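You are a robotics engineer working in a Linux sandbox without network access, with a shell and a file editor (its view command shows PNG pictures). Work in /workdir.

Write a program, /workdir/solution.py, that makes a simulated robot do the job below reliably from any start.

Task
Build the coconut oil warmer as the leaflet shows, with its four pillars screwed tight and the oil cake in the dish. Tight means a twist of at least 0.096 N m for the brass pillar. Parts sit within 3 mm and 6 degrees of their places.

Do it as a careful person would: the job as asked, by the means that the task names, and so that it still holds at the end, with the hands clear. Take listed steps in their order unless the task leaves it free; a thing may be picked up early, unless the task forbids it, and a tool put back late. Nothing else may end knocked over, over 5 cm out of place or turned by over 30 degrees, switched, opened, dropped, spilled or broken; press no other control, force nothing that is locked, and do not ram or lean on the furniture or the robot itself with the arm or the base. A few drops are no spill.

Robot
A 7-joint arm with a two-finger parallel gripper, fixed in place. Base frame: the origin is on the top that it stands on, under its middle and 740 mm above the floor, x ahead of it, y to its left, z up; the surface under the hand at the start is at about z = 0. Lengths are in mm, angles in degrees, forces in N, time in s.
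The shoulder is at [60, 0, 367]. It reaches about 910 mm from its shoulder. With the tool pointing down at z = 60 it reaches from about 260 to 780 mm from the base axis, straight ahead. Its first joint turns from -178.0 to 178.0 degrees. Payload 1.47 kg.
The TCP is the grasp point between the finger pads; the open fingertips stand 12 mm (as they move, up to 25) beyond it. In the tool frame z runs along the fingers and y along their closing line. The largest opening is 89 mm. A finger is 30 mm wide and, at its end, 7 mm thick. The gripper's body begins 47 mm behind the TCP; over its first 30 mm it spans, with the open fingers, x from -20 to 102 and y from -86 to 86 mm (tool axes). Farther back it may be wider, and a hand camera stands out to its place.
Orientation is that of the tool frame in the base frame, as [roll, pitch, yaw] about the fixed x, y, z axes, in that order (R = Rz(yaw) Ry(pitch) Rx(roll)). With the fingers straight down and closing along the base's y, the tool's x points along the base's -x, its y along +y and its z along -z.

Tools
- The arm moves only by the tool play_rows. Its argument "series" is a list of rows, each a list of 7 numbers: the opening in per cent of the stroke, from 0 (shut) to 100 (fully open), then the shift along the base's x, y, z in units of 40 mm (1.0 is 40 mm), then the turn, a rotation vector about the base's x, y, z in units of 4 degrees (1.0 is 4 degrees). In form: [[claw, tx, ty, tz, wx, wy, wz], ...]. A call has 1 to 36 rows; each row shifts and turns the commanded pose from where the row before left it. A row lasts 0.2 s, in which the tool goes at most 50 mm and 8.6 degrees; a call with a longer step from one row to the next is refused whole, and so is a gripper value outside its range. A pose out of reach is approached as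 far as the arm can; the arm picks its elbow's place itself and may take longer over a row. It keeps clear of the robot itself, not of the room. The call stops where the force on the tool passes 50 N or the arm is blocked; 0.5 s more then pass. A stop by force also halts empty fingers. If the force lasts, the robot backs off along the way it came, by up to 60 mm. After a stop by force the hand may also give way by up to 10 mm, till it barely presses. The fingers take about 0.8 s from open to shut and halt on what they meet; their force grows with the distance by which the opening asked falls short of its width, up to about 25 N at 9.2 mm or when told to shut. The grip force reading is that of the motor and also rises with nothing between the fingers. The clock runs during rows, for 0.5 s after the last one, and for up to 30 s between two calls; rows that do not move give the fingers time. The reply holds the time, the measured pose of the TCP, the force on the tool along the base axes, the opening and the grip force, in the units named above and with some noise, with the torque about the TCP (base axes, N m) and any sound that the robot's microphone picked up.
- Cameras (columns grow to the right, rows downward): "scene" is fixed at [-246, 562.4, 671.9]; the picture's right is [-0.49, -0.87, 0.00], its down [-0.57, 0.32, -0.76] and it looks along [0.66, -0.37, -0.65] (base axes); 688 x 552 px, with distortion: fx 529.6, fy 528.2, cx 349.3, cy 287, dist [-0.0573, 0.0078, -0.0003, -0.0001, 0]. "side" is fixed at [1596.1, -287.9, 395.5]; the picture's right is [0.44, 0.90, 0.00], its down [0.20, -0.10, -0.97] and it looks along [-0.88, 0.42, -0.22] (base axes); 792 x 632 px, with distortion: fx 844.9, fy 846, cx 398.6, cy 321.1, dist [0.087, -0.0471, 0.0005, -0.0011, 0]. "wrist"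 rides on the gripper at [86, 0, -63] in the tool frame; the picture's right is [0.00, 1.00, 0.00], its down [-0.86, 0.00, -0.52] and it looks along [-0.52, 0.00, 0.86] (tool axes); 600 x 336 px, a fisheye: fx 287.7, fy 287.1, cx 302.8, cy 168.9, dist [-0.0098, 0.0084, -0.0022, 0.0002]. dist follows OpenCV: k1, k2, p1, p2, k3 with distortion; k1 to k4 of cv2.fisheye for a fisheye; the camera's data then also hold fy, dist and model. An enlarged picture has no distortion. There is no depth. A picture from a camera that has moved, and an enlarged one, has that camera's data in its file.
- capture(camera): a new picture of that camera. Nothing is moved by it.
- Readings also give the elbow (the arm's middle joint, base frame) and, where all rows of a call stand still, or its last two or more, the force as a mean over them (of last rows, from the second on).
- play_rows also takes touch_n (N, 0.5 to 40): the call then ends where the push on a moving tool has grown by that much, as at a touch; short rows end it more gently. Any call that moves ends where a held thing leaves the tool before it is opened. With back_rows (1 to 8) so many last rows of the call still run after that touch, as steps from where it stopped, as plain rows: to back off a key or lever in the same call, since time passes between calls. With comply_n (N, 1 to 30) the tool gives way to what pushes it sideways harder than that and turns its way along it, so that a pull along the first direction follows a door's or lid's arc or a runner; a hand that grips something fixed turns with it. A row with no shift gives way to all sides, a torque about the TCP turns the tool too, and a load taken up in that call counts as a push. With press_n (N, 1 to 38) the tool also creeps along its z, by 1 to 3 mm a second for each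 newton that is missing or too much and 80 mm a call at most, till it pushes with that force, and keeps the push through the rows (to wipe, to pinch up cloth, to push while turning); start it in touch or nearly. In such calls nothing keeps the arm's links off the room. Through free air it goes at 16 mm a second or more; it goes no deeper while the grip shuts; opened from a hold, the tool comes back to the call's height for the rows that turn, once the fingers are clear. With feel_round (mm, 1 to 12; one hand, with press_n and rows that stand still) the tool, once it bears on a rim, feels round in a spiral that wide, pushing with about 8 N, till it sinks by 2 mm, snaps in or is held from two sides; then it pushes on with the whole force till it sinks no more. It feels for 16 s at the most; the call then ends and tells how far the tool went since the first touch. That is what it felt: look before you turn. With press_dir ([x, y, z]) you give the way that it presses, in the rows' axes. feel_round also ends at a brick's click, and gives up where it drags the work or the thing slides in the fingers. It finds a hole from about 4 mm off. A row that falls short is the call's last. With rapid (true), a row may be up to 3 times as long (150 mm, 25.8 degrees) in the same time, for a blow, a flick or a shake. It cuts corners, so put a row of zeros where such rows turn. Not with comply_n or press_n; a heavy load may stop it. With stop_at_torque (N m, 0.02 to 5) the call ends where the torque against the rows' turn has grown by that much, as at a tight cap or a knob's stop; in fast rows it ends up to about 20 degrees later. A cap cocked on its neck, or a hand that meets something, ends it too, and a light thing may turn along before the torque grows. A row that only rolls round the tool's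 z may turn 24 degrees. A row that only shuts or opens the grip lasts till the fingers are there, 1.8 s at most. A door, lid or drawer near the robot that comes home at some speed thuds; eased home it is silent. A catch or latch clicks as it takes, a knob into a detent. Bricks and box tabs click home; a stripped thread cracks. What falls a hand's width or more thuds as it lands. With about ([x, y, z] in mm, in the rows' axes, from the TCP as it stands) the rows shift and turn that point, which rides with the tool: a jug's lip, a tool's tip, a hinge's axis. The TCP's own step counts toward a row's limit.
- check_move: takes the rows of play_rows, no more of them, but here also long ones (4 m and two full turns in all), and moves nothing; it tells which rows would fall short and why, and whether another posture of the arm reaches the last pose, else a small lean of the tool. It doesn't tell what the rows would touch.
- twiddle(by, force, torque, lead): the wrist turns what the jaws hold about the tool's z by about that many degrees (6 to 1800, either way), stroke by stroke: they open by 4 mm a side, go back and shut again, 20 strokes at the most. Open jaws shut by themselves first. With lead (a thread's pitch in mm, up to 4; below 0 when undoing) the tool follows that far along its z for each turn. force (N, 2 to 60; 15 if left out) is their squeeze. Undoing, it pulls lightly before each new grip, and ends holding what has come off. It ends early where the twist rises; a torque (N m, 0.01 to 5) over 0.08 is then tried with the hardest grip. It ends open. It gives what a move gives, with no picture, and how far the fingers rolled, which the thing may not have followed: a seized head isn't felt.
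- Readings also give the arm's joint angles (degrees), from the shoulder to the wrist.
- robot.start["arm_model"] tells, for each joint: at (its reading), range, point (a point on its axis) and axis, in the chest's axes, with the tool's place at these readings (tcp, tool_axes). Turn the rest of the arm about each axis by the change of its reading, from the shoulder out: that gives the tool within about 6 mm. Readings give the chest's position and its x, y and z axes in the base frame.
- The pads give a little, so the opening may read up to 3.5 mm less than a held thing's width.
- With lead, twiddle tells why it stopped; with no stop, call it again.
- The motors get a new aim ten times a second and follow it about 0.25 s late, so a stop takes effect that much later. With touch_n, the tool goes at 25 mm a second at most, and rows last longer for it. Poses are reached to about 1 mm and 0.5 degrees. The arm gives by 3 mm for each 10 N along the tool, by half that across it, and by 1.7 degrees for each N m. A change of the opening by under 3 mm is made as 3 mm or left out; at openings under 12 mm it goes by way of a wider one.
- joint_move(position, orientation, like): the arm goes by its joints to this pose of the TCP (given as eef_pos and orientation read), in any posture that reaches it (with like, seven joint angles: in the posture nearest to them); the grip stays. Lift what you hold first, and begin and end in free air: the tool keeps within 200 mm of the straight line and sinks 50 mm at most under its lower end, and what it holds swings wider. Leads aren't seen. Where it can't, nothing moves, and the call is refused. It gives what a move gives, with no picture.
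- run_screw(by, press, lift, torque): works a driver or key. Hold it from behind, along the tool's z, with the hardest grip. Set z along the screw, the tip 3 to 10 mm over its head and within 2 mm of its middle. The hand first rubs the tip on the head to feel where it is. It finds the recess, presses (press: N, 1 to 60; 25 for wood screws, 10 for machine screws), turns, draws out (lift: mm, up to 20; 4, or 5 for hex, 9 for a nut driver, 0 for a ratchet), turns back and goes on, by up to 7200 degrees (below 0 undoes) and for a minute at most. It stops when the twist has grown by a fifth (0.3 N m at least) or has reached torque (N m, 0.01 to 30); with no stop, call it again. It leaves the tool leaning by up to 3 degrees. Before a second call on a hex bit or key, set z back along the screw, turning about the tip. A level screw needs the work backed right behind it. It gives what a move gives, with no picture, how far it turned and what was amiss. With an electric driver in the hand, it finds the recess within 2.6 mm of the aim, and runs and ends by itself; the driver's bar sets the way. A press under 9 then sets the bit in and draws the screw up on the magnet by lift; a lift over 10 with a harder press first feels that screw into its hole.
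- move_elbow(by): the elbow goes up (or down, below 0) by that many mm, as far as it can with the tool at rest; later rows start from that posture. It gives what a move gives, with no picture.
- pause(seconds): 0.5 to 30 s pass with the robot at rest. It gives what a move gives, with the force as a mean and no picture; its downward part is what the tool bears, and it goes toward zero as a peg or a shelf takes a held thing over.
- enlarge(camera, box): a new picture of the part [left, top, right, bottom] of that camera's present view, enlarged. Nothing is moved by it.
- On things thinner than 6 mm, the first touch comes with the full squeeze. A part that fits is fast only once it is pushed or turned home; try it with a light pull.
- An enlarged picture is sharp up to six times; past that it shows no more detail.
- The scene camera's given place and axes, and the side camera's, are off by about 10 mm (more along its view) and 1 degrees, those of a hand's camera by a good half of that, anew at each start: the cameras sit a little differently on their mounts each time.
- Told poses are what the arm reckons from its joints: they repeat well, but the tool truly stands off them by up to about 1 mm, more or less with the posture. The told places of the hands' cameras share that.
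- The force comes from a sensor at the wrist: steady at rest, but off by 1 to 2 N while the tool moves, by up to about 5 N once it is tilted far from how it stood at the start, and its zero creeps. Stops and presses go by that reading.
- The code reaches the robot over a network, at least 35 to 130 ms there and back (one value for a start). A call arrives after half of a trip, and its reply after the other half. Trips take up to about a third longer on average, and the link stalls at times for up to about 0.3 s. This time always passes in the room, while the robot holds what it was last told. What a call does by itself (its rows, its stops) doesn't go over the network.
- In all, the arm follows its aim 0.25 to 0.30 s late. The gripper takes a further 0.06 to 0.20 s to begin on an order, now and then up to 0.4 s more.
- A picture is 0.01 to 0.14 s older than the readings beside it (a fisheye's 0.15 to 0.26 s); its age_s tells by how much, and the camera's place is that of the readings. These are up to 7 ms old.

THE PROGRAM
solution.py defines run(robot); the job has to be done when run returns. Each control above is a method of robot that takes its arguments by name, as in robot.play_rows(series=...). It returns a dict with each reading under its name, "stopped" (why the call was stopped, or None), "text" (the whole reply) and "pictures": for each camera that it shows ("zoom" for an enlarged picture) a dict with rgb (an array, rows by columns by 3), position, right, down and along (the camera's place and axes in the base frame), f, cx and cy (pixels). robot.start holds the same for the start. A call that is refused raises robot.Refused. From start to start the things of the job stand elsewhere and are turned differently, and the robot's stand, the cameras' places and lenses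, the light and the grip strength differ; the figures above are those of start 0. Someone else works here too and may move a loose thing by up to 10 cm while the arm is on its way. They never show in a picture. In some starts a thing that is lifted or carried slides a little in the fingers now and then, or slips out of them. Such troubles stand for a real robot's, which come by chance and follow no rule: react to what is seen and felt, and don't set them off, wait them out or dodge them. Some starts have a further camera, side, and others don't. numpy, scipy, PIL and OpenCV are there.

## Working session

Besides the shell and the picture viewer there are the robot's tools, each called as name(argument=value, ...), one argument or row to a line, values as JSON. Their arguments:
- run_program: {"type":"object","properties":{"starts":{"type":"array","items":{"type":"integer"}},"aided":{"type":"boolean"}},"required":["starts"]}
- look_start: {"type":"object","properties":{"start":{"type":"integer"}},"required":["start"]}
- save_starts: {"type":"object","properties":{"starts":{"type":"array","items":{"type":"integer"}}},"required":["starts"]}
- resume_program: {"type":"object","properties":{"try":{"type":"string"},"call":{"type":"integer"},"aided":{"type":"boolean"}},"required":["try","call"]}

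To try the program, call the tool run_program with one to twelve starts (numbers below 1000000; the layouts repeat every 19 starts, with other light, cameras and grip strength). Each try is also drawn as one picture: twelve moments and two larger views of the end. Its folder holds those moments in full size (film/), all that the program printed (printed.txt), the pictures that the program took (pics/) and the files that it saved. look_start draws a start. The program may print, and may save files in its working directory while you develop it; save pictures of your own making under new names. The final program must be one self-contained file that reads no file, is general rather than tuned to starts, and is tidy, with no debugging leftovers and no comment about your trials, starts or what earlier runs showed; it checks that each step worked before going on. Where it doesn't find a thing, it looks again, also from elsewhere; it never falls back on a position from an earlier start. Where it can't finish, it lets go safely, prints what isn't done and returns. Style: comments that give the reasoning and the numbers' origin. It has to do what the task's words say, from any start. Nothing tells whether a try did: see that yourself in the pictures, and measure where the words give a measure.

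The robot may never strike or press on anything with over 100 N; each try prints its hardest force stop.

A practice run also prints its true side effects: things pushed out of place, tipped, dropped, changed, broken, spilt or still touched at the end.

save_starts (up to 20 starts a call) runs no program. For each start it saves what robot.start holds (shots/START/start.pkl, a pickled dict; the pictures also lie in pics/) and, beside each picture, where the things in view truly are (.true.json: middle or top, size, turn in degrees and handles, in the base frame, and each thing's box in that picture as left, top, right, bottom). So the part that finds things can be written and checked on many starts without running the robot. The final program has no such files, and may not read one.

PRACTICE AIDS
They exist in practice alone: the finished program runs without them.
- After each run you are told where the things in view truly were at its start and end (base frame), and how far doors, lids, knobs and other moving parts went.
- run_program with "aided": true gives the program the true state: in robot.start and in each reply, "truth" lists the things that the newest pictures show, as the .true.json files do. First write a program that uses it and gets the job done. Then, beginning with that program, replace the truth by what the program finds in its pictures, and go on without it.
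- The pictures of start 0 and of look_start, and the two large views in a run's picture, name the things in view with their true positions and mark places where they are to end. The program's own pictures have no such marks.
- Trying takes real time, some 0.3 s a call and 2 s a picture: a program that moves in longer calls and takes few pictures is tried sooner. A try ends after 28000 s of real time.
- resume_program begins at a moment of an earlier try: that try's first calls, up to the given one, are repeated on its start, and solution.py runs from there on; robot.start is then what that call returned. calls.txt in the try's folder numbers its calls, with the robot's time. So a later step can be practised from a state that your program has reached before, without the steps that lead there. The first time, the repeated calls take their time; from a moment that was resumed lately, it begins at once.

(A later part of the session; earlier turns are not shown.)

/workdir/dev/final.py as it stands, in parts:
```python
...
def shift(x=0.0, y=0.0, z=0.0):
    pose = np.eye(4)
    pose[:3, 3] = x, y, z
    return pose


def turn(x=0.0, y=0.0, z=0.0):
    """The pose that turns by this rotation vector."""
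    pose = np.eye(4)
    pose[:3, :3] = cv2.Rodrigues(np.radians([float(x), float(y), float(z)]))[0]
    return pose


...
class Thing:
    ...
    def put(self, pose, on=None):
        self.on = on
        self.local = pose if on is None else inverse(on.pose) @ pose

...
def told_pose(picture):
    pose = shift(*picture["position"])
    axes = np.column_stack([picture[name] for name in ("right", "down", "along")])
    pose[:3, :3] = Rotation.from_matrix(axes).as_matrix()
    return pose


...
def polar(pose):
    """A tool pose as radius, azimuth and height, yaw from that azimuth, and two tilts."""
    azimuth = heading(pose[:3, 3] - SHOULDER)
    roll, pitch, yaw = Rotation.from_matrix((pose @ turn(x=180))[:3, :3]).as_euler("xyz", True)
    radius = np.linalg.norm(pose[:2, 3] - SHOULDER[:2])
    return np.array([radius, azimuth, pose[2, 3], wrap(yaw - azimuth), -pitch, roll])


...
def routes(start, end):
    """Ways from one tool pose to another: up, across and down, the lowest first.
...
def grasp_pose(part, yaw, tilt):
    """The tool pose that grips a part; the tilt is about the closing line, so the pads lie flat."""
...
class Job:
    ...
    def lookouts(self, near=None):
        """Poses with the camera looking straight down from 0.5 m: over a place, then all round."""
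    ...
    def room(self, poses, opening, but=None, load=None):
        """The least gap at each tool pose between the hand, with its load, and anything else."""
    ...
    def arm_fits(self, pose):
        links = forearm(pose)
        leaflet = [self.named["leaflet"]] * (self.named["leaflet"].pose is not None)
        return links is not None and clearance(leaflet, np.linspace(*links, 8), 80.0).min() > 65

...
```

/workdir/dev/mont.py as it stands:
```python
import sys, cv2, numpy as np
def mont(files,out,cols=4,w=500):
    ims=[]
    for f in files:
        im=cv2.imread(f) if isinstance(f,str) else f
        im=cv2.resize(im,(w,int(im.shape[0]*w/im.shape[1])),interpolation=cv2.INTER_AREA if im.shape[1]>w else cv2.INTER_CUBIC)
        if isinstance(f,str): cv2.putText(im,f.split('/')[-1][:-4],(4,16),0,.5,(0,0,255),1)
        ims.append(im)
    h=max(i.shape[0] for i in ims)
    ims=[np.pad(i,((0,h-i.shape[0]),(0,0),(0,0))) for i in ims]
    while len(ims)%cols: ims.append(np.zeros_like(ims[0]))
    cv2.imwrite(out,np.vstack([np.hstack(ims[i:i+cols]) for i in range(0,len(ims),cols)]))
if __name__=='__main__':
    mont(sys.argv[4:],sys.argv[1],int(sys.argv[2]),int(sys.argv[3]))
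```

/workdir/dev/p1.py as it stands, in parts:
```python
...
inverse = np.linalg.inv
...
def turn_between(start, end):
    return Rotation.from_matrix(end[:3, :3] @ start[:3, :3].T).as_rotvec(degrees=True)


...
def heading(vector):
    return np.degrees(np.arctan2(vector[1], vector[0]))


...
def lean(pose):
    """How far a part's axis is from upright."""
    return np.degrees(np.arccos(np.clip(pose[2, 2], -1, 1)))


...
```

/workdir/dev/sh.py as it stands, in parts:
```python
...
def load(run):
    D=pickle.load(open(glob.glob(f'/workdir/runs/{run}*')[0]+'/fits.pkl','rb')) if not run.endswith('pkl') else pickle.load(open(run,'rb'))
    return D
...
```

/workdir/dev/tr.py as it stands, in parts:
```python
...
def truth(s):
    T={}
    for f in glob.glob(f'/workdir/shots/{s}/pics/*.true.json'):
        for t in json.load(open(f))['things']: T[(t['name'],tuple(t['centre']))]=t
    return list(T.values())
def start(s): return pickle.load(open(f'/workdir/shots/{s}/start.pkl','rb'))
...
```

```bash
cd /workdir/dev; cat tail.py sh.py tr.py mk.sh t5.py; ls ../runs/011_start0 ../shots
```

```text
# ======== practice only
import pickle, traceback
np.set_printoptions(legacy='1.25',precision=2,suppress=True,linewidth=200)
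_LOG=open('log.txt','w'); _D=[]; _J=[None]; _N=[0]
def log(*a):
    print(f"{_J[0].arm.reading['t']:6.1f}" if _J[0] else '',*a,file=_LOG,flush=True)
class Spy:
    def __init__(s,r): s.r=r; s.start=r.start; s.Refused=r.Refused
    def __getattr__(s,n):
        def f(**k):
            r=getattr(s.r,n)(**k); _N[0]+=1
            if n in('twiddle','joint_move') or r.get('stopped') or (n=='check_move' and 'every row is in reach' not in r['text']) or 'sound' in r['text'] or 'feel_round' in k:
                log(f'   #{_N[0]}',n,{a:b for a,b in k.items() if a!='series'},' | '.join(l for l in r['text'].split('\n') if not l.startswith(('chest','elbow','t:','gripper_f','joint','orientation','mean f','torque'))).replace('the force on the tool changed by as much as was asked','TOUCH').replace("; the commanded pose now lies on the row's line, as far along as the tool got",'')[:520])
            return r
        return f
_match=match
def match(view,thing,riders,others,reach,pivot=None):
    p0=thing.pose; s=_match(view,thing,riders,others,reach,pivot); p1=thing.pose
    F=p0 if pivot is None else pivot; F=np.eye(4) if pivot is None else F
    if not hasattr(view,'id'): view.id=_N[0]; _D.append(dict(id=view.id,pic=view.picture,mount=view.mount,balls=view.balls,fits=[],hand=_J[0].arm.pose,width=_J[0].arm.opening))
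    held=thing.on is _J[0].arm.hand
    [d for d in _D if d['id']==view.id][0]['fits'].append(dict(kind=thing.kind,p0=p0,p1=p1,s=s,held=held,reach=list(reach),pivot=pivot,riders=[(r.kind,r.pose) for r in riders],others=[(r.kind,r.pose) for r in others]))
    if reach[0] not in (24,) and not (reach[2]==14): log(f"   #{view.id} fit {thing.kind}{' HELD' if held else ''} {s:.2f} d",(p1[:3,3]-p0[:3,3])@F[:3,:3],'rot',turn_between(p0,p1)@F[:3,:3],'at',p1[:3,3].round(1))
    return s
def _wrap(cls,name,after=None):
    f=getattr(cls,name)
    def g(self,*a,**k):
        t=time.time()
        try: r=f(self,*a,**k)
        except Trouble as e:
            if not hasattr(e,'seen'): e.seen=1; log(f'#{_N[0]}',name,'TROUBLE',e)
            raise
        log(f'#{_N[0]}',name,*[x.kind for x in a if isinstance(x,Thing)],'->',r if not isinstance(r,Seat) else r.pose[:3,3],after(self,*a) if after else '',f'({time.time()-t:.0f}s)'); return r
    setattr(cls,name,g)
_st=lambda s,*a:f"{polar(s.arm.pose).round(0)} w{s.arm.opening} q{np.round(s.arm.reading['joint angles']).astype(int)}"
for n in 'choose_grasp choose_seating free_spot mount_part find_again'.split(): _wrap(Job,n)
for n in 'unfold pick place'.split(): _wrap(Job,n,_st)
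_wrap(Job,'lower',lambda s,part,seat,spin,fall:f"off {part.pose[:3,3]-seat.pose[:3,3]} lean {lean(part.pose):.1f} F {s.arm.reading['wrist_force']}")
_wrap(Job,'calibrate',lambda s:f"{s.arm.mount[:3,3]} {turn_between(np.eye(4),s.arm.mount)}")
_wrap(Job,'survey',lambda s:{k:(*t.pose[:2,3].round().astype(int).tolist(),round(heading(t.pose[:,0]))) for k,t in s.named.items() if t.pose is not None})
_init=Job.__init__
def _i(self,robot): _init(self,robot); _J[0]=self
Job.__init__=_i
_run=run
def run(robot):
    t=time.time()
    try: _run(Spy(robot))
    except Exception as e:
        print('END',repr(e)[:200]); log('END',repr(e),[f'{f.name}:{f.lineno}' for f in traceback.extract_tb(e.__traceback__) if f.name not in 'gf'])
        robot.capture(camera='wrist'); robot.capture(camera='scene')
    finally:
        for d in _D: d['pic']={**d['pic'],'rgb':cv2.imencode('.jpg',d['pic']['rgb'],[1,97,cv2.IMWRITE_JPEG_SAMPLING_FACTOR,cv2.IMWRITE_JPEG_SAMPLING_FACTOR_444])[1]}
        pickle.dump(_D,open('fits.pkl','wb')); print('sim',_J[0].arm.reading['t'],'real',round(time.time()-t))
import sys,pickle,glob
exec(open('/workdir/dev/final.py').read())
from mont import mont
np.set_printoptions(precision=2,suppress=True,linewidth=170)
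def load(run):
    D=pickle.load(open(glob.glob(f'/workdir/runs/{run}*')[0]+'/fits.pkl','rb')) if not run.endswith('pkl') else pickle.load(open(run,'rb'))
    return D
def vw(d):
    p=dict(d['pic']); p['rgb']=cv2.imdecode(p['rgb'],1); return View(p,d['mount'],d['balls'])
def draw(v,things,others=[],k=2):
    im=cv2.resize(v.picture['rgb'][...,::-1],None,fx=k,fy=k,interpolation=cv2.INTER_CUBIC)
    if things:
      for u in v.project(v.outline(things,others)[0]): cv2.circle(im,(int((u[0]*k+(k-1)/2)*16),int((u[1]*k+(k-1)/2)*16)),40,(255,0,255),-1,cv2.LINE_AA,4)
    return im
TH=lambda L:[Thing(k,p) for k,p in L]
if __name__=='__main__':
    D={d['id']:d for d in load(sys.argv[1]+'/fits.pkl' if '/' in sys.argv[1] else sys.argv[1])}; ims=[]
    for i in sys.argv[4:]:
        d=D[int(i)]; f=d['fits'][-1] if d['fits'] else None
        im=draw(vw(d),[Thing(f['kind'],f['p1'])]+TH(f['riders']),TH(f['others'])) if f else draw(vw(d),[])
        cv2.putText(im,i,(10,50),0,1.6,(0,0,255),3); ims.append(im)
    mont(ims,'/workdir/v/a.png',int(sys.argv[2]),int(sys.argv[3]))
import json,glob,pickle,numpy as np
def truth(s):
    T={}
    for f in glob.glob(f'/workdir/shots/{s}/pics/*.true.json'):
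        for t in json.load(open(f))['things']: T[(t['name'],tuple(t['centre']))]=t
    return list(T.values())
def start(s): return pickle.load(open(f'/workdir/shots/{s}/start.pkl','rb'))
S=[0]+list(range(2,19))
cd /workdir/dev; cat p1.py p2.py p3.py p4.py > final.py; if [ "$1" = final ]; then cp final.py ../solution.py; else cat final.py tail.py $1 > ../solution.py; fi; python3 -c "exec(open('final.py').read())"
exec(open('final.py').read())
from tr import *
np.set_printoptions(precision=0,suppress=True,linewidth=170)
NM={'slate':'slate base','plate':'top plate','cup':'candle cup','chimney':'glass chimney','dish':'teal dish','lid':'teal lid','tealight':'tealight','cake':'coconut oil cake'}
class R:
    def __init__(s,d): s.start=d
    def check_move(s,series): return {'text':'every row is in reach'}
import sys
for s in S:
    T={t['name']:t for t in truth(s)}; J=Job(R(start(s))); P=lambda t:shift(*t['centre'][:2])@turn(z=t['yaw'])
    for k,n in NM.items():
        if n in T: J.named[k].put(shift(z=12*(k=='plate'))@P(T[n])); J.on_table.append(P(T[n])[:3,3])
    J.named['rack'].put(P(T['round brush'])@shift(y=-28))
    if 'leaflet' in T: J.named['leaflet'].put(P(T['leaflet'])@shift(y=-96.5)@turn(x=-30))
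    o=f'{s}:'; t0=time.time()
    for part,seat in J.steps():
        if part.pose is None: o+=f' {part.kind}?'; part.put(seat.pose,seat.host); continue
        try: yaw,tilt,op=J.choose_grasp(part)
        except Trouble: o+=f' {part.kind} NOGRASP r={polar(part.pose)[0]:.0f}'; part.put(seat.pose,seat.host); continue
        g=grasp_pose(part,yaw,tilt); gap=J.room([g],op,but=part)[0][0]; J.arm.hand.put(g); J.arm.aim=g; part.put(part.pose,J.arm.hand); J.arm.reading={**J.arm.reading,'width':GRIPS[part.kind][0]}
        c=J.choose_seating(part,seat)
        o+=f" {part.kind[:3]}" +(f"(t{tilt},y{polar(g)[3]:.0f})" if tilt else '')+(f'g{gap:.0f}' if gap<9 else '')+('' if op-GRIPS[part.kind][0]>15 else 'n')+('RELAY' if c is None else f'f{c[1]:.0f}' if c[1] else '')
        if c is None:
            sp=J.free_spot(); o+=f"{clearance(J.known(but=J.arm.hand),sp.pose[None,:3,3]+[0,0,10],200.)[0]:.0f}"+('!' if J.choose_seating(part,sp) is None else '')
        part.put(seat.pose if part.kind!='pillar' else shift(z=-4.5)@seat.pose,seat.host)
    print(o,f'{time.time()-t0:.0f}s',flush=True)
../runs/011_start0:
calls.txt
film
film.png
fits.pkl
log.txt
pics
printed.txt
solution.py

../shots:
0
10
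11
12
13
14
15
16
17
18
2
3
4
5
6
7
8
9
```

```bash
cd /workdir/runs; for s in 3 12 18; do echo == $s; grep -v ' fit ' 011_start$s/log.txt | cut -c1-420; done; echo; echo == 6; grep -v ' fit ' 011_start6/log.txt | tail -8| cut -c1-620; echo == 0; tail -22 011_start0/log.txt | cut -c1-300
```

```text
== 3
   7.7    #3 joint_move {'position': [416.38401195383585, 181.63269535986123, 400.0], 'like': [27.00586721466349, -10, 0, 105, 0, 85, 0], 'orientation': [180.0, 0.0, 27.00586721466349]} eef_pos: [416.4, 181.0, 399.5] | wrist_force: [0.1, 0.0, 0.0] | width: 88.7
   9.0 #3 unfold -> None [400.  27. 400.   0.   0.   0.] w88.7 q[ 26 -15   0 121   0  74   0] (8s)
  40.9 #28 calibrate -> None [ -4.65   1.13 -11.53] [-0.22  0.19 -0.68] (50s)
  59.5 #44 survey -> None {'slate': (421, 105, -173), 'plate': (209, 136, 8), 'rack': (585, 292, -161), 'cup': (442, 367, 0), 'chimney': (295, 322, 0), 'dish': (688, 120, 0), 'lid': (192, -5, 0), 'tealight': (220, 248, 0), 'cake': (830, 178, 0), 'leaflet': (515, -70, 170), 'stand': (0, 0, 0), 'brush': (595, 266, -161), 'dipper': (542, 247, -161)} (40s)
  59.5 #45 choose_grasp pillar -> (190, 0, 34)  (4s)
  59.5 #45 pick TROUBLE no clear route
  59.5 END Trouble('no clear route') ['run:1245', 'run:1196', 'build:1192', 'mount_part:1162', 'pick:1020', 'travel:921']
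== 12
   7.2    #3 joint_move {'position': [411.69854787529266, 190.54692708729382, 400.0], 'like': [28.448413336901915, -10, 0, 105, 0, 85, 0], 'orientation': [180.0, 0.0, 28.448413336901904]} eef_pos: [411.4, 190.6, 400.0] | wrist_force: [-0.3, 0.4, -0.2] | width: 88.7
   8.2 #3 unfold -> None [400.  28. 400.  -0.   0.   0.] w88.7 q[ 28 -15   1 121   0  74   0] (8s)
  38.9 #28 calibrate -> None [ 2.54 -1.7   3.  ] [ 0.05 -0.32 -0.02] (47s)
  55.3 #44 survey -> None {'slate': (543, 63, 87), 'plate': (305, 66, 69), 'rack': (749, 226, -173), 'cup': (445, 383, 0), 'chimney': (286, 324, 0), 'dish': (868, 37, 0), 'lid': (385, 233, 0), 'tealight': (149, 256, 0), 'cake': (631, 361, 0), 'leaflet': (540, -80, 176), 'stand': (0, 0, 0), 'brush': (752, 199, -173), 'dipper': (697, 192, -173)} (39s)
  55.3 #45 choose_grasp pillar -> (190, 20, 34)  (4s)
  55.3 #45 pick TROUBLE no clear route
  55.3 END Trouble('no clear route') ['run:1245', 'run:1196', 'build:1192', 'mount_part:1162', 'pick:1020', 'travel:921']
== 18
   8.8    #3 joint_move {'position': [365.0799803799788, 258.7009964637782, 400.0], 'like': [40.29719875499604, -10, 0, 105, 0, 85, 0], 'orientation': [180.0, 0.0, 40.29719875499605]} eef_pos: [365.5, 258.9, 400.1] | wrist_force: [0.4, 0.0, 0.1] | width: 88.8
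  11.0 #3 unfold -> None [400.  40. 400.  -0.   0.  -0.] w88.8 q[ 40 -15   0 121   0  74   0] (11s)
  11.0    #5 play_rows {} eef_pos: [287.5, 194.3, 418.3] | wrist_force: [0.4, -0.4, 0.6] | width: 88.8 | the forearm leant on something, up to 81 N | hardest press of base, trunk or arm so far: 81 N | stops so far: 1 | stopped in row 8: the arm was blocked (forearm on something outside); the commanded pose is now the measured one
  45.4 #30 calibrate -> None [ -1.83  -2.18 -10.8 ] [-0.2  -0.06 -0.06] (50s)
  62.7 #46 survey -> None {'slate': (464, 281, 179), 'plate': (214, 238, -1), 'rack': (690, 284, -163), 'cup': (456, 149, 0), 'chimney': (441, 485, 0), 'dish': (721, 500, 0), 'lid': (329, 477, 0), 'tealight': (275, 371, 0), 'cake': (679, 4, 0), 'leaflet': (410, 75, 178), 'stand': (0, 0, 0), 'brush': (698, 257, -163), 'dipper': (645, 241, -163)} (38s)
  62.7 #47 choose_grasp pillar -> (190, 10, 34)  (4s)
  62.7 #47 pick TROUBLE no clear route
  62.7 END Trouble('no clear route') ['run:1245', 'run:1196', 'build:1192', 'mount_part:1162', 'pick:1020', 'travel:921']

== 6
 763.9 #260 pick cup -> None [472.  20.  59.  -0.   0.   0.] w43.2 q[ 15  31   4 127  -6  22   4] (20s)
 763.9 #261 choose_seating cup -> (169.9, 0.0)  (1s)
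 778.7    #274 play_rows {'touch_n': 4} eef_pos: [533.2, -184.9, 53.4] | wrist_force: [-0.1, -1.0, -1.0] | width: 43.2 | stopped in row 5: TOUCH
 780.4    #275 play_rows {'press_n': 8, 'feel_round': 3, 'press_dir': [0, 0, -1]} eef_pos: [530.4, -186.5, 48.2] | wrist_force: [0.8, -2.0, 4.7] | width: 42.3 | the tool went since the first touch: [-2.8, -1.4, -5.0]
 797.6 #275 lower cup -> True off [-2.32 -1.75 -1.19] lean 0.8 F [0.8, -2.0, 4.7] (52s)
 799.0 #276 place cup -> True [506. -22.  48. -21.   1.  -0.] w51.6 q[-11  36 -10 119  12  24  12] (69s)
 800.7 #277 mount_part TROUBLE a move was stopped: fell short
 800.7 END Trouble('a move was stopped: fell short') ['run:1245', 'run:1196', 'build:1192', 'mount_part:1170', 'withdraw:1102', 'go:690']
== 0
 796.9    #332 fit plate HELD 0.79 d [0.21 0.52 0.35] rot [ 0.2   0.06 -1.03] at [629.2 303.2  11.5]
 798.9 #333 pick plate -> None [630.  25.  62. -21.  -0.  -0.] w41.2 q[ 52  61 -38  82  43  52  -2] (22s)
 798.9 #334 choose_seating plate -> (90, 0.0)  (0s)
 803.8    #338 fit plate HELD 0.77 d [0.16 0.12 0.45] rot [ 0.31  0.01 -0.99] at [424.2 246.3 167.9]
 803.8    #339 fit slate 0.49 d [-0.43 -0.09  0.  ] rot [0.   0.   0.06] at [424.3 217.7   0. ]
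 824.3    #356 fit slate 0.15 d [-0.34 -1.61  0.  ] rot [ 0.   0.  -1.7] at [424.7 218.4   0. ]
 824.3    #356 fit slate 0.78 d [-0.2  -1.83  0.  ] rot [ 0.   0.  -1.9] at [424.8 218.2   0. ]
 824.3 #356 find_again slate -> None  (47s)
 824.3 #357 choose_seating plate -> (90, 0.0)  (2s)
 831.5    #361 fit plate HELD 0.76 d [ 0.17 -0.01  0.41] rot [ 0.31 -0.04 -0.68] at [424.6 247.  167.6]
 831.5    #362 fit slate 0.49 d [-0.43 -0.52  0.  ] rot [0.   0.   0.21] at [424.4 217.7   0. ]
 851.8    #379 fit slate 0.15 d [-0.2  -1.68  0.  ] rot [ 0.    0.   -1.72] at [424.8 218.3   0. ]
 851.8    #379 fit slate 0.77 d [-0.01 -1.93  0.  ] rot [ 0.   0.  -1.9] at [425.  218.1   0. ]
 851.8 #379 find_again slate -> None  (46s)
 851.8 #380 choose_seating plate -> (90, 0.0)  (1s)
 859.1    #384 fit plate HELD 0.75 d [0.13 0.05 0.46] rot [0.07 0.04 0.  ] at [424. 247. 168.]
 859.1    #385 fit slate 0.49 d [-0.6  -0.36  0.  ] rot [0.   0.   0.23] at [424.4 217.7   0. ]
 879.5    #402 fit slate 0.14 d [-0.33 -1.38  0.  ] rot [ 0.    0.   -1.71] at [424.7 218.6   0. ]
 879.5    #402 fit slate 0.77 d [-0.14 -1.7   0.  ] rot [ 0.   0.  -1.9] at [424.9 218.3   0. ]
 879.5 #402 find_again slate -> None  (46s)
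 879.5 #402 place TROUBLE the plate won't go into its place
 879.5 END Trouble("the plate won't go into its place") ['run:1245', 'run:1196', 'build:1192', 'mount_part:1163', 'place:1126']
```

```bash
cd /workdir/dev; python3 sh.py 011_start0 2 1400 338 339 356 332; python3 -c "
from tr import *
for s in (3,12,18):
    print(s,[(t['name'],t['centre'],t.get('yaw'),t.get('size')) for t in truth(s) if t['name'] in ('leaflet',) or 'wall' in t['name']], start(s)['pictures']['scene']['position'],start(s)['eef_pos'],start(s)['joint angles'],start(s)['elbow'])
"
```

```text
3 [('leaflet', [492.0, -167.0, 133.0], 168.0, [420.0, 193.0, 265.0])] [1234.   319.2  742. ] [357.7, 104.7, 259.5] [67.5, -36.5, -46.3, 151.7, -30.0, 59.1, -136.0] [39.9, -149.1, 624.0]
12 [] [1106.4  495.1  806.6] [301.7, 437.6, 285.4] [55.8, 8.1, 5.6, 114.3, -0.9, 57.6, -118.2] [107.9, 80.0, 650.0]
18 [('leaflet', [405.0, -25.0, 133.0], 178.0, [420.0, 193.0, 265.0])] [979.2 553.6 858.3] [451.7, -100.7, 345.2] [-101.5, -50.5, 65.8, 124.1, 45.0, 84.6, 127.8] [149.0, 199.1, 570.0]
```

View /workdir/v/a.png

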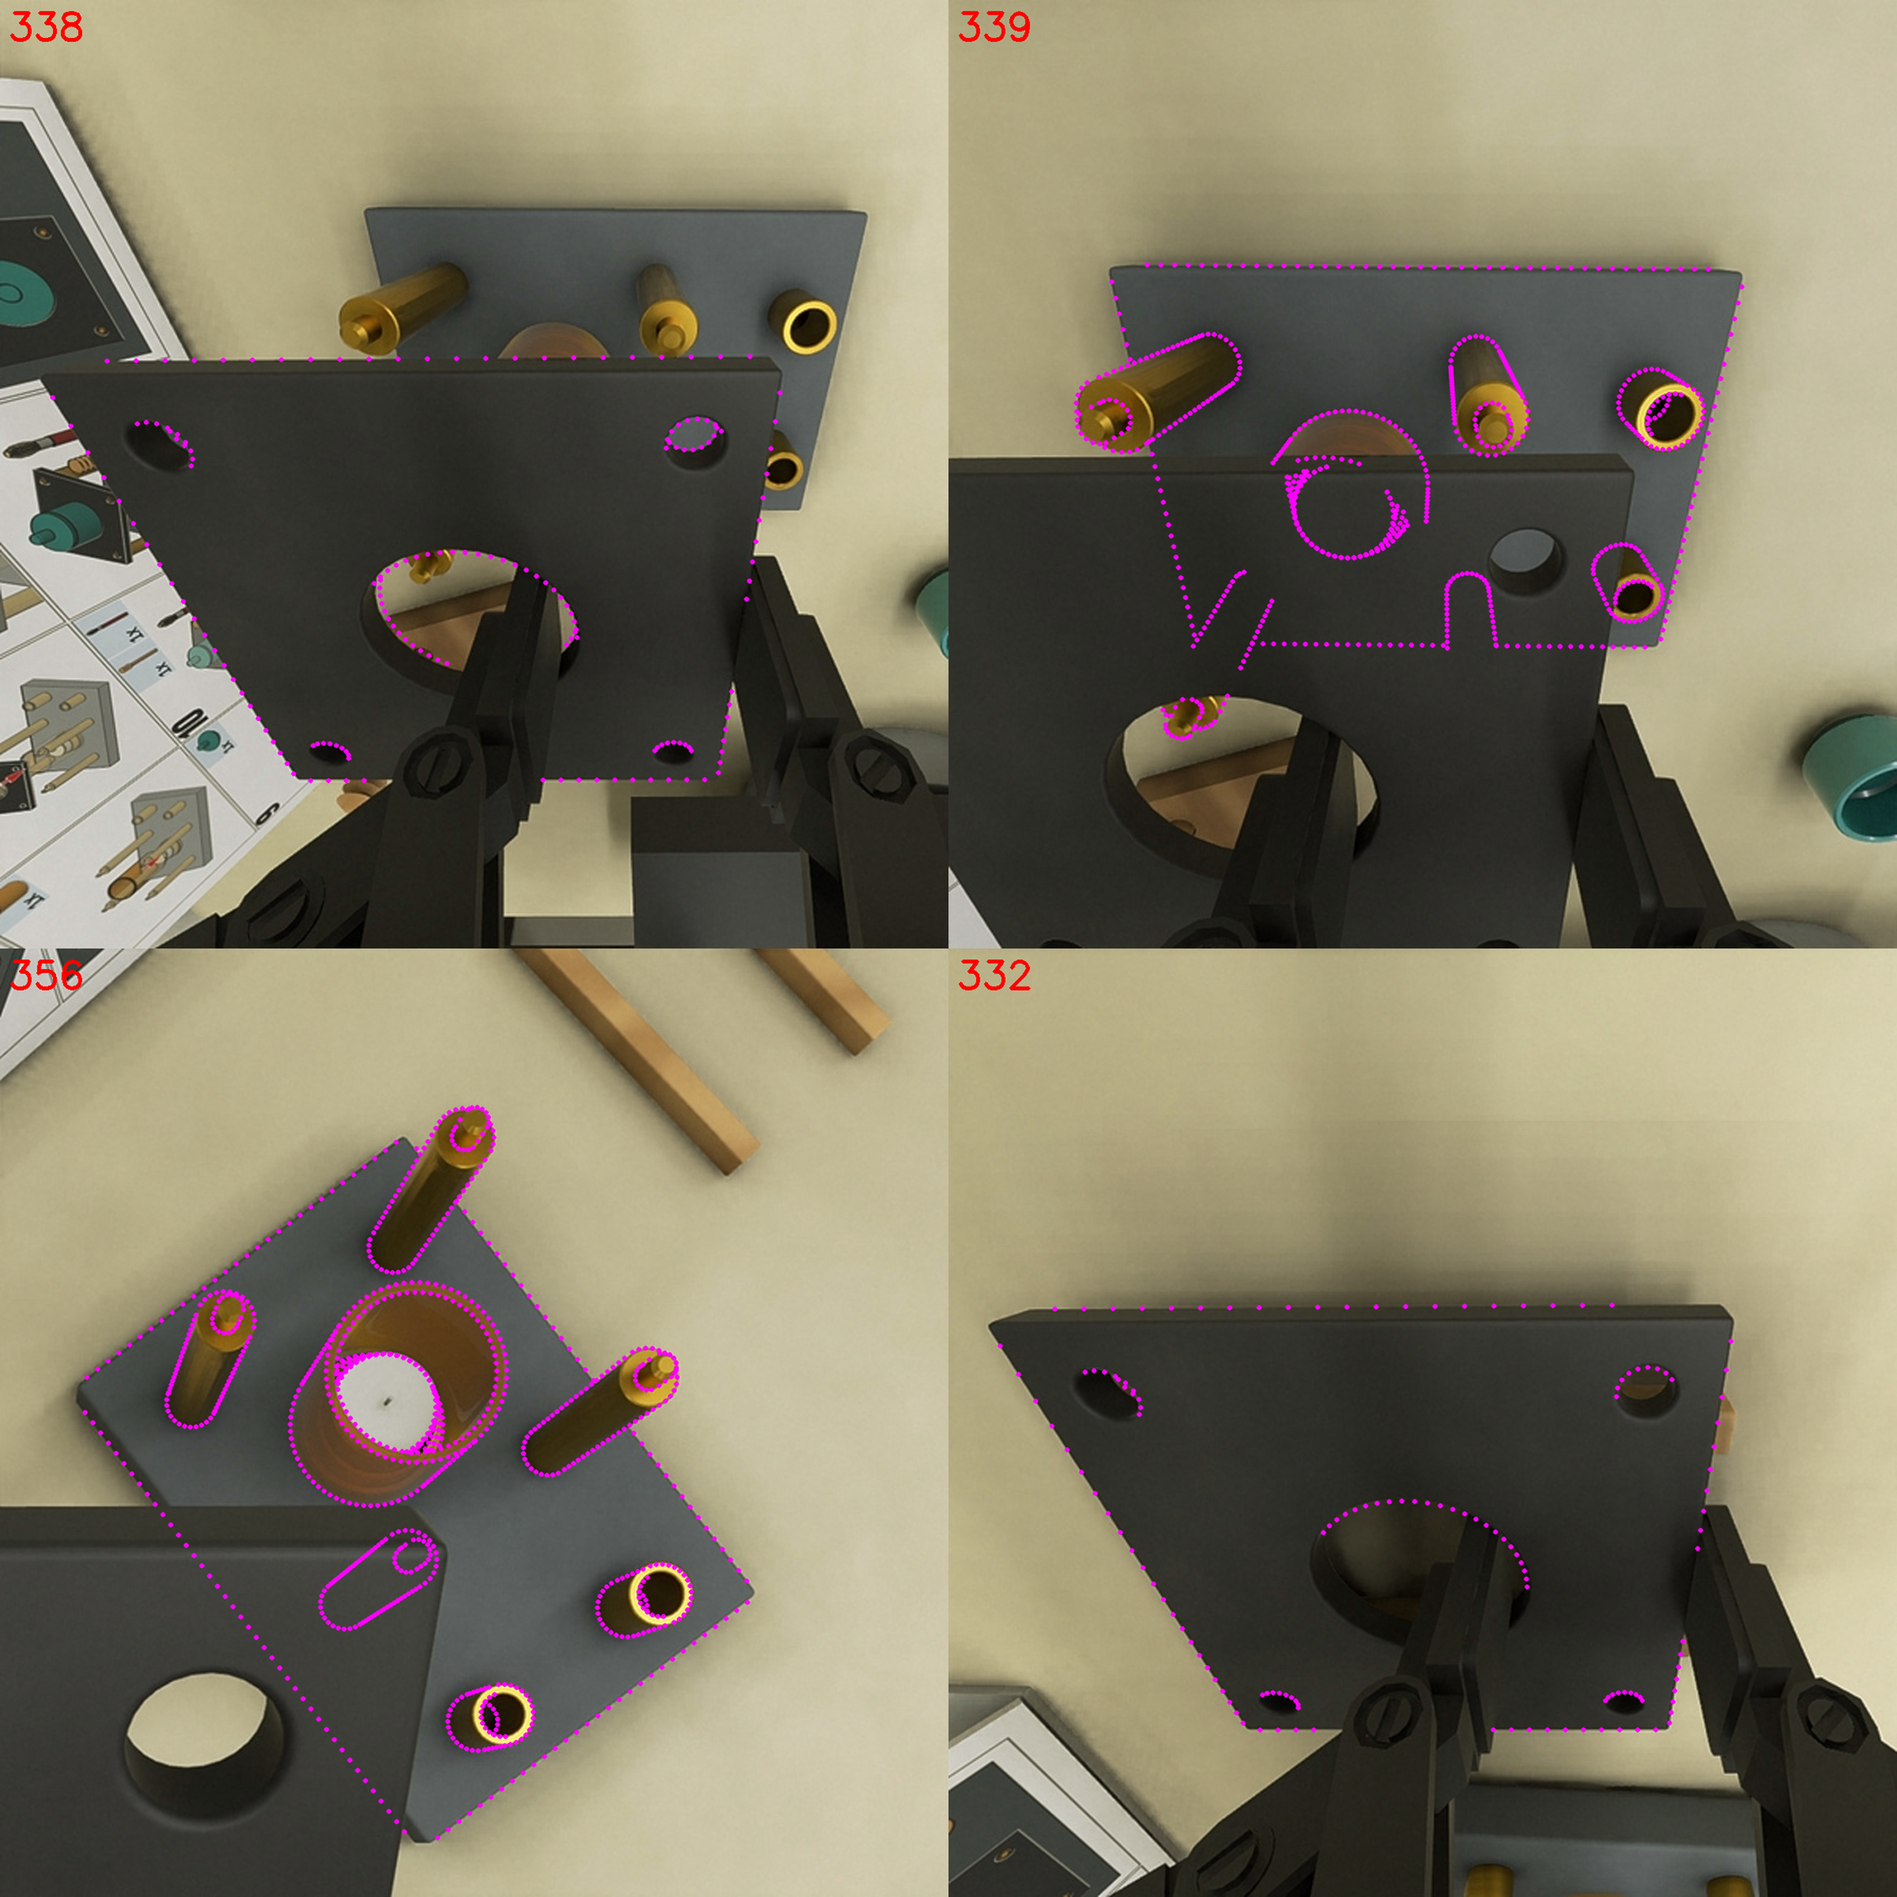

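View /workdir/runs/011_start18/film.png

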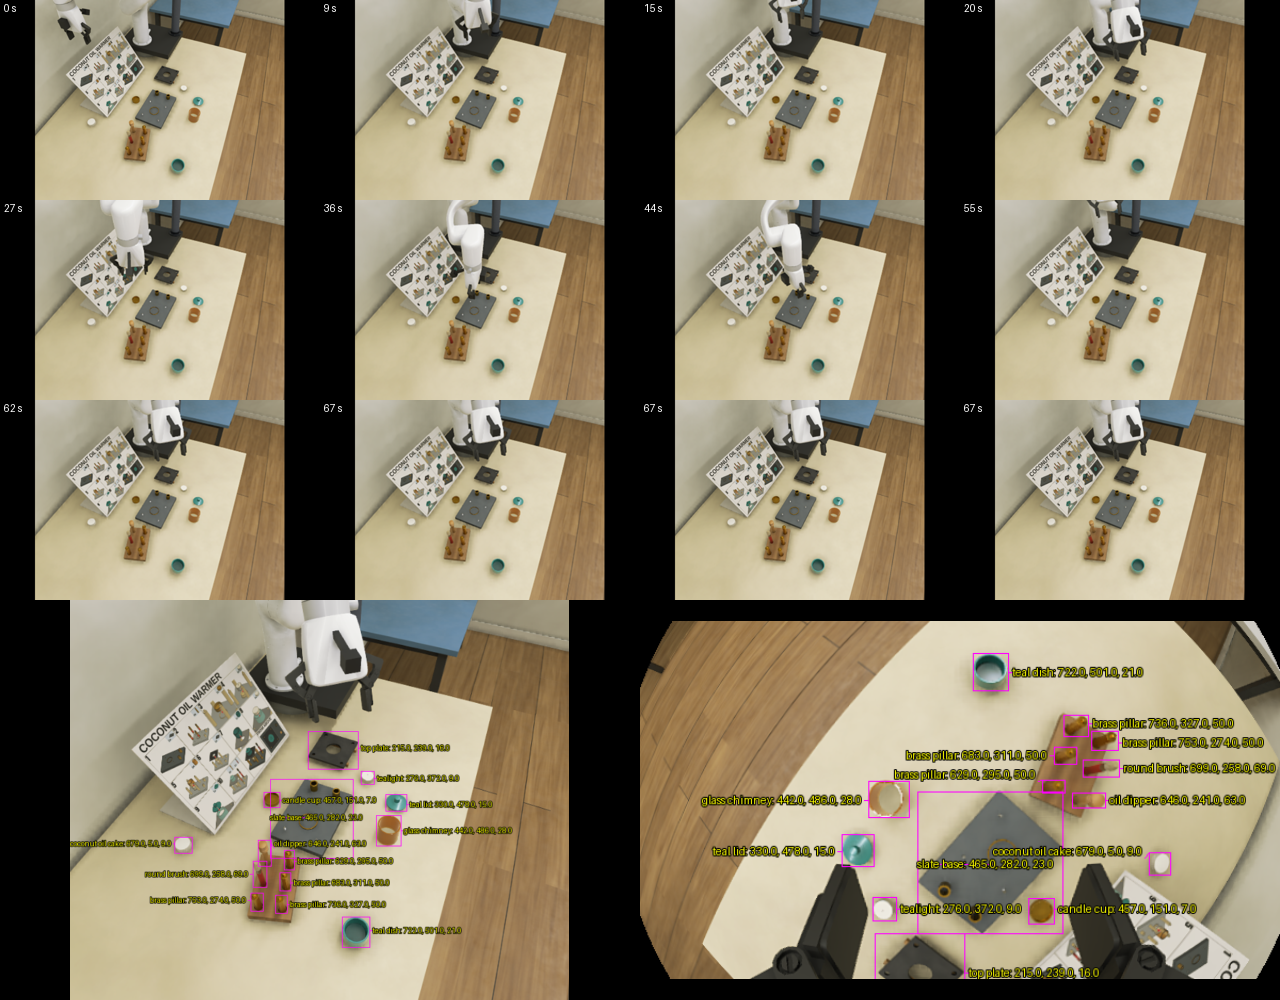

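```bash
cd /workdir/runs; for s in 0 5 6; do echo == $s; grep -E 'HELD|lower|calibrate' 011_start$s/log.txt | sed -e 's/ at \[.*//; s/  */ /g' | cut -c1-130; done
```

```text
== 0
 39.2 #28 calibrate -> None [-4.81 0.46 2.83] [ 0.27 0. -0.57] (46s)
 75.9 #55 fit pillar HELD 0.89 d [0.13 1.29 0.05] rot [-0.41 0.11 0. ]
 83.6 #61 fit pillar HELD 0.89 d [ 0.48 -0.15 -0.17] rot [-0.32 0.16 -0. ]
 93.7 #70 lower pillar -> True off [ 1.42 -1.06 -0.01] lean 0.2 F [2.8, -1.3, -2.7] (14s)
 225.9 #99 fit pillar HELD 0.95 d [-0.32 0.91 0.01] rot [-0.13 -0.26 -0. ]
 232.4 #105 fit pillar HELD 0.95 d [ 0.42 0.01 -0.11] rot [-0.13 0.13 0. ]
 245.6 #112 lower pillar -> True off [ 1.02 -1.13 -0.6 ] lean 0.2 F [0.4, 0.8, 1.2] (24s)
 380.0 #144 fit pillar HELD 0.91 d [0.39 1. 0.1 ] rot [-0.15 0.37 -0. ]
 386.4 #150 fit pillar HELD 0.95 d [ 0.49 -0.11 -0.1 ] rot [-0.07 0.29 0. ]
 402.2 #160 lower pillar -> True off [ 0.26 -0.99 -0.71] lean 0.5 F [0.6, 0.5, 0.9] (27s)
 536.1 #192 fit pillar HELD 0.89 d [0.2 0.83 0.8 ] rot [ 0.1 -0.45 0. ]
 544.2 #198 fit pillar HELD 0.93 d [ 1.39 -0.25 0.75] rot [0.29 0.43 0. ]
 554.4 #207 lower pillar -> True off [ 0.35 -0.66 0.4 ] lean 0.2 F [0.7, -0.3, -2.5] (15s)
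 685.2 #236 fit cup HELD 0.94 d [ 1.25 0.78 -0.1 ] rot [-0.02 -0.19 0. ]
 692.2 #242 fit cup HELD 0.97 d [ 1.32 0.01 -0.19] rot [ 0.09 -0.2 0. ]
 700.4 #249 lower cup -> True off [-0.48 -0.25 0. ] lean 0.2 F [0.2, -0.4, -0.1] (14s)
 719.4 #266 fit tealight HELD 0.96 d [ 1.96 0.76 -0.7 ] rot [ 0.33 -0.07 -0. ]
 727.1 #272 fit tealight HELD 0.96 d [ 1.93 -0.02 -0.62] rot [ 0.3 -0.02 0. ]
 734.9 #279 lower tealight -> True off [ 0.1 -0.03 2.2 ] lean 0.1 F [0.2, -0.4, -0.3] (9s)
 757.3 #299 fit chimney HELD 0.90 d [2.06 0.68 0.14] rot [ 0.05 -0.07 0. ]
 766.0 #305 fit chimney HELD 0.93 d [2.04 0.03 0.18] rot [ 0.04 -0.09 -0. ]
 775.5 #312 lower chimney -> True off [ 0.26 0.15 -0.29] lean 0.1 F [-0.6, -0.8, 2.5] (16s)
 796.9 #332 fit plate HELD 0.79 d [0.21 0.52 0.35] rot [ 0.2 0.06 -1.03]
 803.8 #338 fit plate HELD 0.77 d [0.16 0.12 0.45] rot [ 0.31 0.01 -0.99]
 831.5 #361 fit plate HELD 0.76 d [ 0.17 -0.01 0.41] rot [ 0.31 -0.04 -0.68]
 859.1 #384 fit plate HELD 0.75 d [0.13 0.05 0.46] rot [0.07 0.04 0. ]
== 5
 38.9 #28 calibrate -> None [-6.47 -2.8 6.88] [ 0.27 0.13 -0.54] (46s)
 75.0 #55 fit pillar HELD 0.90 d [ 1.17 0.23 -0.02] rot [-0.43 0.03 0. ]
 83.2 #61 fit pillar HELD 0.95 d [ 1.51 -0.25 -0.09] rot [-0.21 0.21 -0. ]
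 91.0 #67 lower pillar -> True off [-0.07 -0.05 0.4 ] lean 0.1 F [0.5, 0.2, -2.3] (11s)
 230.3 #99 fit pillar HELD 0.88 d [0.46 0.03 0.32] rot [-0.29 -0.34 -0. ]
 237.6 #105 fit pillar HELD 0.95 d [1.39 0.08 0.25] rot [-0.36 0.27 -0. ]
 247.8 #114 lower pillar -> True off [-0.04 0.09 0.5 ] lean 0.1 F [0.1, -0.4, -2.3] (18s)
 379.2 #144 fit pillar HELD 0.95 d [ 0.81 -0.14 -0.2 ] rot [-0.1 0.09 -0. ]
 385.9 #150 fit pillar HELD 0.97 d [ 0.97 -0.03 -0.15] rot [-0.07 0.26 -0. ]
 393.5 #156 lower pillar -> True off [-0.4 -0.14 0.1 ] lean 0.0 F [-0.2, -0.4, -0.3] (11s)
 526.6 #188 fit pillar HELD 0.93 d [0.98 0.43 0.22] rot [-0.58 -0.22 -0. ]
 534.1 #194 fit pillar HELD 0.90 d [ 1.92 -0.3 0.1 ] rot [-0.35 0.33 -0. ]
 544.2 #203 lower pillar -> True off [ 0.59 -0.63 0.6 ] lean 0.3 F [0.1, 0.7, -2.1] (16s)
 674.3 #232 fit cup HELD 0.95 d [ 2.01 -0.28 -0.52] rot [-0.06 -0.03 -0. ]
 682.1 #238 fit cup HELD 0.95 d [ 2. 0.04 -0.54] rot [-0.09 -0.03 -0. ]
 689.5 #244 lower cup -> True off [0.53 0.34 0.1 ] lean 0.1 F [-0.8, -0.1, 1.4] (12s)
 709.8 #262 fit tealight HELD 1.00 d [ 2.81 -0.35 -0.42] rot [ 0.51 1.06 -0. ]
 719.3 #268 fit tealight HELD 0.97 d [ 2.96 -0.03 -0.56] rot [ 0.75 1.1 -0. ]
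 729.8 #278 lower tealight -> True off [0.68 0.4 6.07] lean 0.0 F [0.1, 0.1, 0.3] (15s)
 749.4 #296 fit chimney HELD 0.97 d [ 1.9 -0.19 -0.43] rot [-0. -0.19 0. ]
 756.4 #302 fit chimney HELD 0.92 d [ 1.95 -0.13 -0.45] rot [ 0.04 -0.16 -0. ]
 767.1 #310 lower chimney -> True off [ 0.37 0.23 -0.5 ] lean 0.3 F [-0.2, 0.1, 0.1] (16s)
 786.0 #327 fit plate HELD 0.73 d [-0.6 -0.61 -0.63] rot [ 0.69 0.09 -1.42]
 793.5 #333 fit plate HELD 0.75 d [-0.59 0.06 -0.57] rot [ 0.66 0.18 -1.44]
 811.5 #348 fit plate HELD 0.77 d [-0.61 0.02 -0.48] rot [ 0.57 0.24 -1.43]
 829.3 #363 fit plate HELD 0.74 d [-0.62 0.05 -0.46] rot [ 0.58 0.25 -1.44]
== 6
 41.5 #28 calibrate -> None [-5.41 -4.44 -5.19] [-0.08 0.51 -0.07] (47s)
 79.9 #57 fit pillar HELD 0.96 d [-1.29 1.29 0.05] rot [-0.22 -0.1 -0. ]
 87.9 #63 fit pillar HELD 0.97 d [-1.06 -0.15 0.26] rot [-0.07 0.3 0. ]
 104.8 #73 lower pillar -> True off [-0.48 -2.72 -0.2 ] lean 0.1 F [-0.2, 0.4, 0.2] (27s)
 236.8 #103 fit pillar HELD 0.91 d [-1.14 1.48 -0.22] rot [-0.49 0.11 0. ]
 244.5 #109 fit pillar HELD 0.94 d [-0.82 0.05 -0.18] rot [-0.51 0.38 0. ]
 259.5 #117 lower pillar -> True off [ 0.92 -2.74 -0.4 ] lean 0.8 F [-0.5, 0.0, -0.1] (28s)
 394.2 #149 fit pillar HELD 0.89 d [-1.01 2.21 -0.02] rot [-1.13 0.28 -0. ]
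 402.2 #155 fit pillar HELD 0.91 d [-0.94 -0.14 0.14] rot [-1.01 0.51 -0. ]
 426.8 #162 lower pillar -> False off [ 3.5 -0.57 5.13] lean 0.5 F [-2.6, -1.8, 6.6] (44s)
 431.7 #168 fit pillar HELD 0.98 d [-3.84 -0.03 -2.06] rot [-1.01 -2.25 0. ]
 448.3 #177 lower pillar -> True off [-0.44 -3.37 -0.34] lean 0.3 F [-0.1, 0.3, 0.0] (32s)
 598.0 #216 fit pillar HELD 0.91 d [-1.49 2.23 0.17] rot [-1.07 -0.39 0. ]
 607.3 #222 fit pillar HELD 0.96 d [-0.35 -0.28 0.83] rot [-0.76 1.34 0. ]
 622.2 #229 lower pillar -> True off [-3.13 -2.36 -0.41] lean 0.9 F [0.0, 0.2, -0.5] (24s)
 761.8 #259 fit cup HELD 0.96 d [ 0.23 1.04 -0.57] rot [-0.18 -0.16 0. ]
 770.3 #265 fit cup HELD 0.88 d [ 0.21 0.01 -0.54] rot [-0.17 -0.1 -0. ]
 797.6 #275 lower cup -> True off [-2.32 -1.75 -1.19] lean 0.8 F [0.8, -2.0, 4.7] (52s)
```

```bash
cd /workdir/dev; cat > t6.py <<'E'
exec(open('final.py').read())
from tr import *
np.set_printoptions(precision=0,suppress=True,linewidth=170)
class R:
    def __init__(s,d): s.start=d
    def check_move(s,series): return {'text':'every row is in reach'}
J=Job(R(start(3)))
for k,v in {'slate': (421, 105, -173), 'plate': (209, 136, 8), 'rack': (585, 292, -161), 'cup': (442, 367, 0), 'leaflet': (515, -70, 170)}.items(): J.named[k].put(shift(*v[:2])@turn(z=v[2])@turn(x=-30*(k=='leaflet')))
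a=J.lookouts()[1]; b=grasp_pose(J.pillars[0],190,0)@shift(z=-70)
print(polar(a),polar(b))
for p in list(routes(a,b))[:3]: print([int(J.arm_fits(q)) for q in p],np.min(J.room(p,88)))
E
python3 t6.py; grep -c . ../runs/011_start3/calls.txt; tail -5 ../runs/011_start3/calls.txt | cut -c1-300
```

```text
[560.  27. 420.   0.  31.  -0.] [661.  31. 156.  -2.  -0.  -0.]
[1, 1, 1, 1, 1, 1, 1, 1, 1, 1, 1, 1, 1, 1, 1, 1, 1, 1, 1, 1, 1, 1, 1, 1, 1, 1, 1, 1, 1, 1, 0, 0, 0, 0, 1, 1, 1, 1, 1, 1, 1] 35.0
[1, 1, 1, 1, 1, 1, 1, 1, 1, 1, 1, 1, 1, 1, 1, 1, 1, 1, 1, 1, 1, 1, 1, 1, 1, 1, 1, 1, 1, 1, 1, 1, 0, 0, 1, 1, 1, 1, 1, 1, 1] 35.0
[1, 1, 1, 1, 1, 1, 1, 1, 1, 1, 1, 1, 1, 1, 1, 1, 1, 1, 1, 1, 1, 1, 1, 1, 1, 1, 1, 1, 1, 1, 1, 1, 0, 0, 1, 1, 1, 1, 1, 1, 1] 35.0
47
43 59.7 s capture
44 60.0 s enlarge
45 64.1 s check_move
46 64.5 s capture
47 64.6 s capture
```

```bash
cd /workdir/dev; cat > b1.py <<'E'
from sh import *
from tr import truth
for s in (6,):
    D=load(f'011_start{s}'); print([ (t['centre'],t['yaw']) for t in truth(s) if t['name']=='slate base'][:1])
    for d in D:
        f=d['fits'][-1]
        if f['kind']=='slate': print(d['id'],polar(d['hand']).round(),f['p1'][:3,3],round(heading(f['p1'][:,0]),2),round(lean(f['p1']),2),round(f['s'],2),round(d['pic']['f']),d['pic']['rgb'].shape, turn_between(d['hand']@inverse(D[0]['hand'])@told_pose(D[0]['pic']),told_pose(d['pic'])))
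E
python3 b1.py
```

```text
[([517.0, -164.0, 23.0], 128.0)]
8 [260. -13. 419.  -1.  31.   0.] [ 512.57 -162.67   -5.59] -51.55 0.82 0.35 877 (123219,) [ 0.  0. -0.]
28 [479. -20. 170. 115.   0.  -0.] [ 516.74 -162.66    0.11] 128.46 0.1 0.91 619 (123263,) [   0.11    0.2  -105.63]Traceback (most recent call last):
  File "/workdir/dev/b1.py", line 6, in <module>
    f=d['fits'][-1]
      ~~~~~~~~~^^^^
IndexError: list index out of range
```

```bash
cd /workdir/dev; cat > b1.py <<'E'
from sh import *
from tr import truth
for s in (6,):
    D=load(f'011_start{s}')
    for d in D:
        if not d['fits']: continue
        f=d['fits'][-1]
        if f['kind']=='slate': print(d['id'],polar(d['hand']).round(),f['p1'][:3,3],round(heading(f['p1'][:,0]),2),round(f['s'],2),round(d['pic']['f']))
E
python3 b1.py; grep -E 'feel_round|lower' ../runs/011_start6/log.txt | sed -e 's/{.*}//' | cut -c1-250
```

```text
8 [260. -13. 419.  -1.  31.   0.] [ 512.57 -162.67   -5.59] -51.55 0.35 877
28 [479. -20. 170. 115.   0.  -0.] [ 516.74 -162.66    0.11] 128.46 0.91 619
64 [445. -23. 175.   2.   0.   0.] [ 516.71 -162.57    0.  ] 128.48 0.93 350
81 [446. -23. 175.  -8.   0.   0.] [ 516.18 -163.02    0.  ] 128.63 0.91 343
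90 [ 445.  -24.  170. -132.   -1.    0.] [ 515.91 -163.21    0.  ] 128.71 0.92 411
110 [495. -14. 175.   2.   0.  -0.] [ 516.   -162.85    0.  ] 128.68 0.87 375
125 [495. -14. 174.   2.  -0.   0.] [ 515.78 -162.86    0.  ] 128.74 0.91 373
137 [ 495.  -14.  171. -128.    0.    1.] [ 515.83 -162.95    0.  ] 128.74 0.88 342
156 [571. -19. 175.  -2.   0.  -0.] [ 515.66 -162.87    0.  ] 128.75 0.77 483
169 [571. -19. 174.  -2.  -0.  -0.] [ 515.73 -162.9     0.  ] 128.75 0.77 482
185 [571. -19. 175. -12.   0.   0.] [ 515.92 -163.2     0.  ] 128.46 0.92 472
194 [573. -20. 171. -23.  -1.   0.] [ 515.87 -163.12    0.  ] 128.54 0.89 457
223 [528. -28. 175.  -4.   0.  -0.] [ 515.96 -163.24    0.  ] 128.57 0.93 420
237 [529. -28. 174. -14.  -0.   0.] [ 514.73 -163.6     0.  ] 127.88 0.94 449
247 [528. -28. 171. -26.   0.  -0.] [ 514.83 -163.71    0.  ] 127.8 0.92 452
266 [508. -21. 120. -21.  -0.   0.] [ 515.05 -163.76    0.  ] 127.86 0.91 294
  97.6    #73 play_rows  eef_pos: [469.3, -178.9, 104.5] | wrist_force: [-0.2, 0.4, 0.2] | width: 18.0 | the tool went since the first touch: [-1.3, -2.7, -7.4] | stopped in row 5: it sank and bears again, or is held from two sides; the commanded pos
 104.8 #73 lower pillar -> True off [-0.48 -2.72 -0.2 ] lean 0.1 F [-0.2, 0.4, 0.2] (27s)
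 252.6    #117 play_rows  eef_pos: [541.0, -121.7, 104.7] | wrist_force: [-0.5, 0.0, -0.1] | width: 17.7 | the tool went since the first touch: [-1.0, -2.9, -7.4] | stopped in row 5: it sank and bears again, or is held from two sides; the commanded p
 259.5 #117 lower pillar -> True off [ 0.92 -2.74 -0.4 ] lean 0.8 F [-0.5, 0.0, -0.1] (28s)
 409.6    #162 play_rows  eef_pos: [602.2, -189.6, 110.1] | wrist_force: [-2.6, -1.8, 6.6] | width: 17.7 | the tool went since the first touch: [3.2, 0.5, -2.0]
 426.8 #162 lower pillar -> False off [ 3.5  -0.57  5.13] lean 0.5 F [-2.6, -1.8, 6.6] (44s)
 441.5    #177 play_rows  eef_pos: [598.4, -194.3, 102.7] | wrist_force: [-0.1, 0.3, 0.0] | width: 17.7 | the tool went since the first touch: [-1.6, -2.2, -7.4] | stopped in row 5: it sank and bears again, or is held from two sides; the commanded po
 448.3 #177 lower pillar -> True off [-0.44 -3.37 -0.34] lean 0.3 F [-0.1, 0.3, 0.0] (32s)
 614.5    #229 play_rows  eef_pos: [522.7, -250.9, 104.9] | wrist_force: [0.0, 0.2, -0.5] | width: 17.7 | the tool went since the first touch: [-5.1, -2.3, -7.2] | stopped in row 5: it sank and bears again, or is held from two sides; the commanded po
 622.2 #229 lower pillar -> True off [-3.13 -2.36 -0.41] lean 0.9 F [0.0, 0.2, -0.5] (24s)
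 780.4    #275 play_rows  eef_pos: [530.4, -186.5, 48.2] | wrist_force: [0.8, -2.0, 4.7] | width: 42.3 | the tool went since the first touch: [-2.8, -1.4, -5.0]
 797.6 #275 lower cup -> True off [-2.32 -1.75 -1.19] lean 0.8 F [0.8, -2.0, 4.7] (52s)
```

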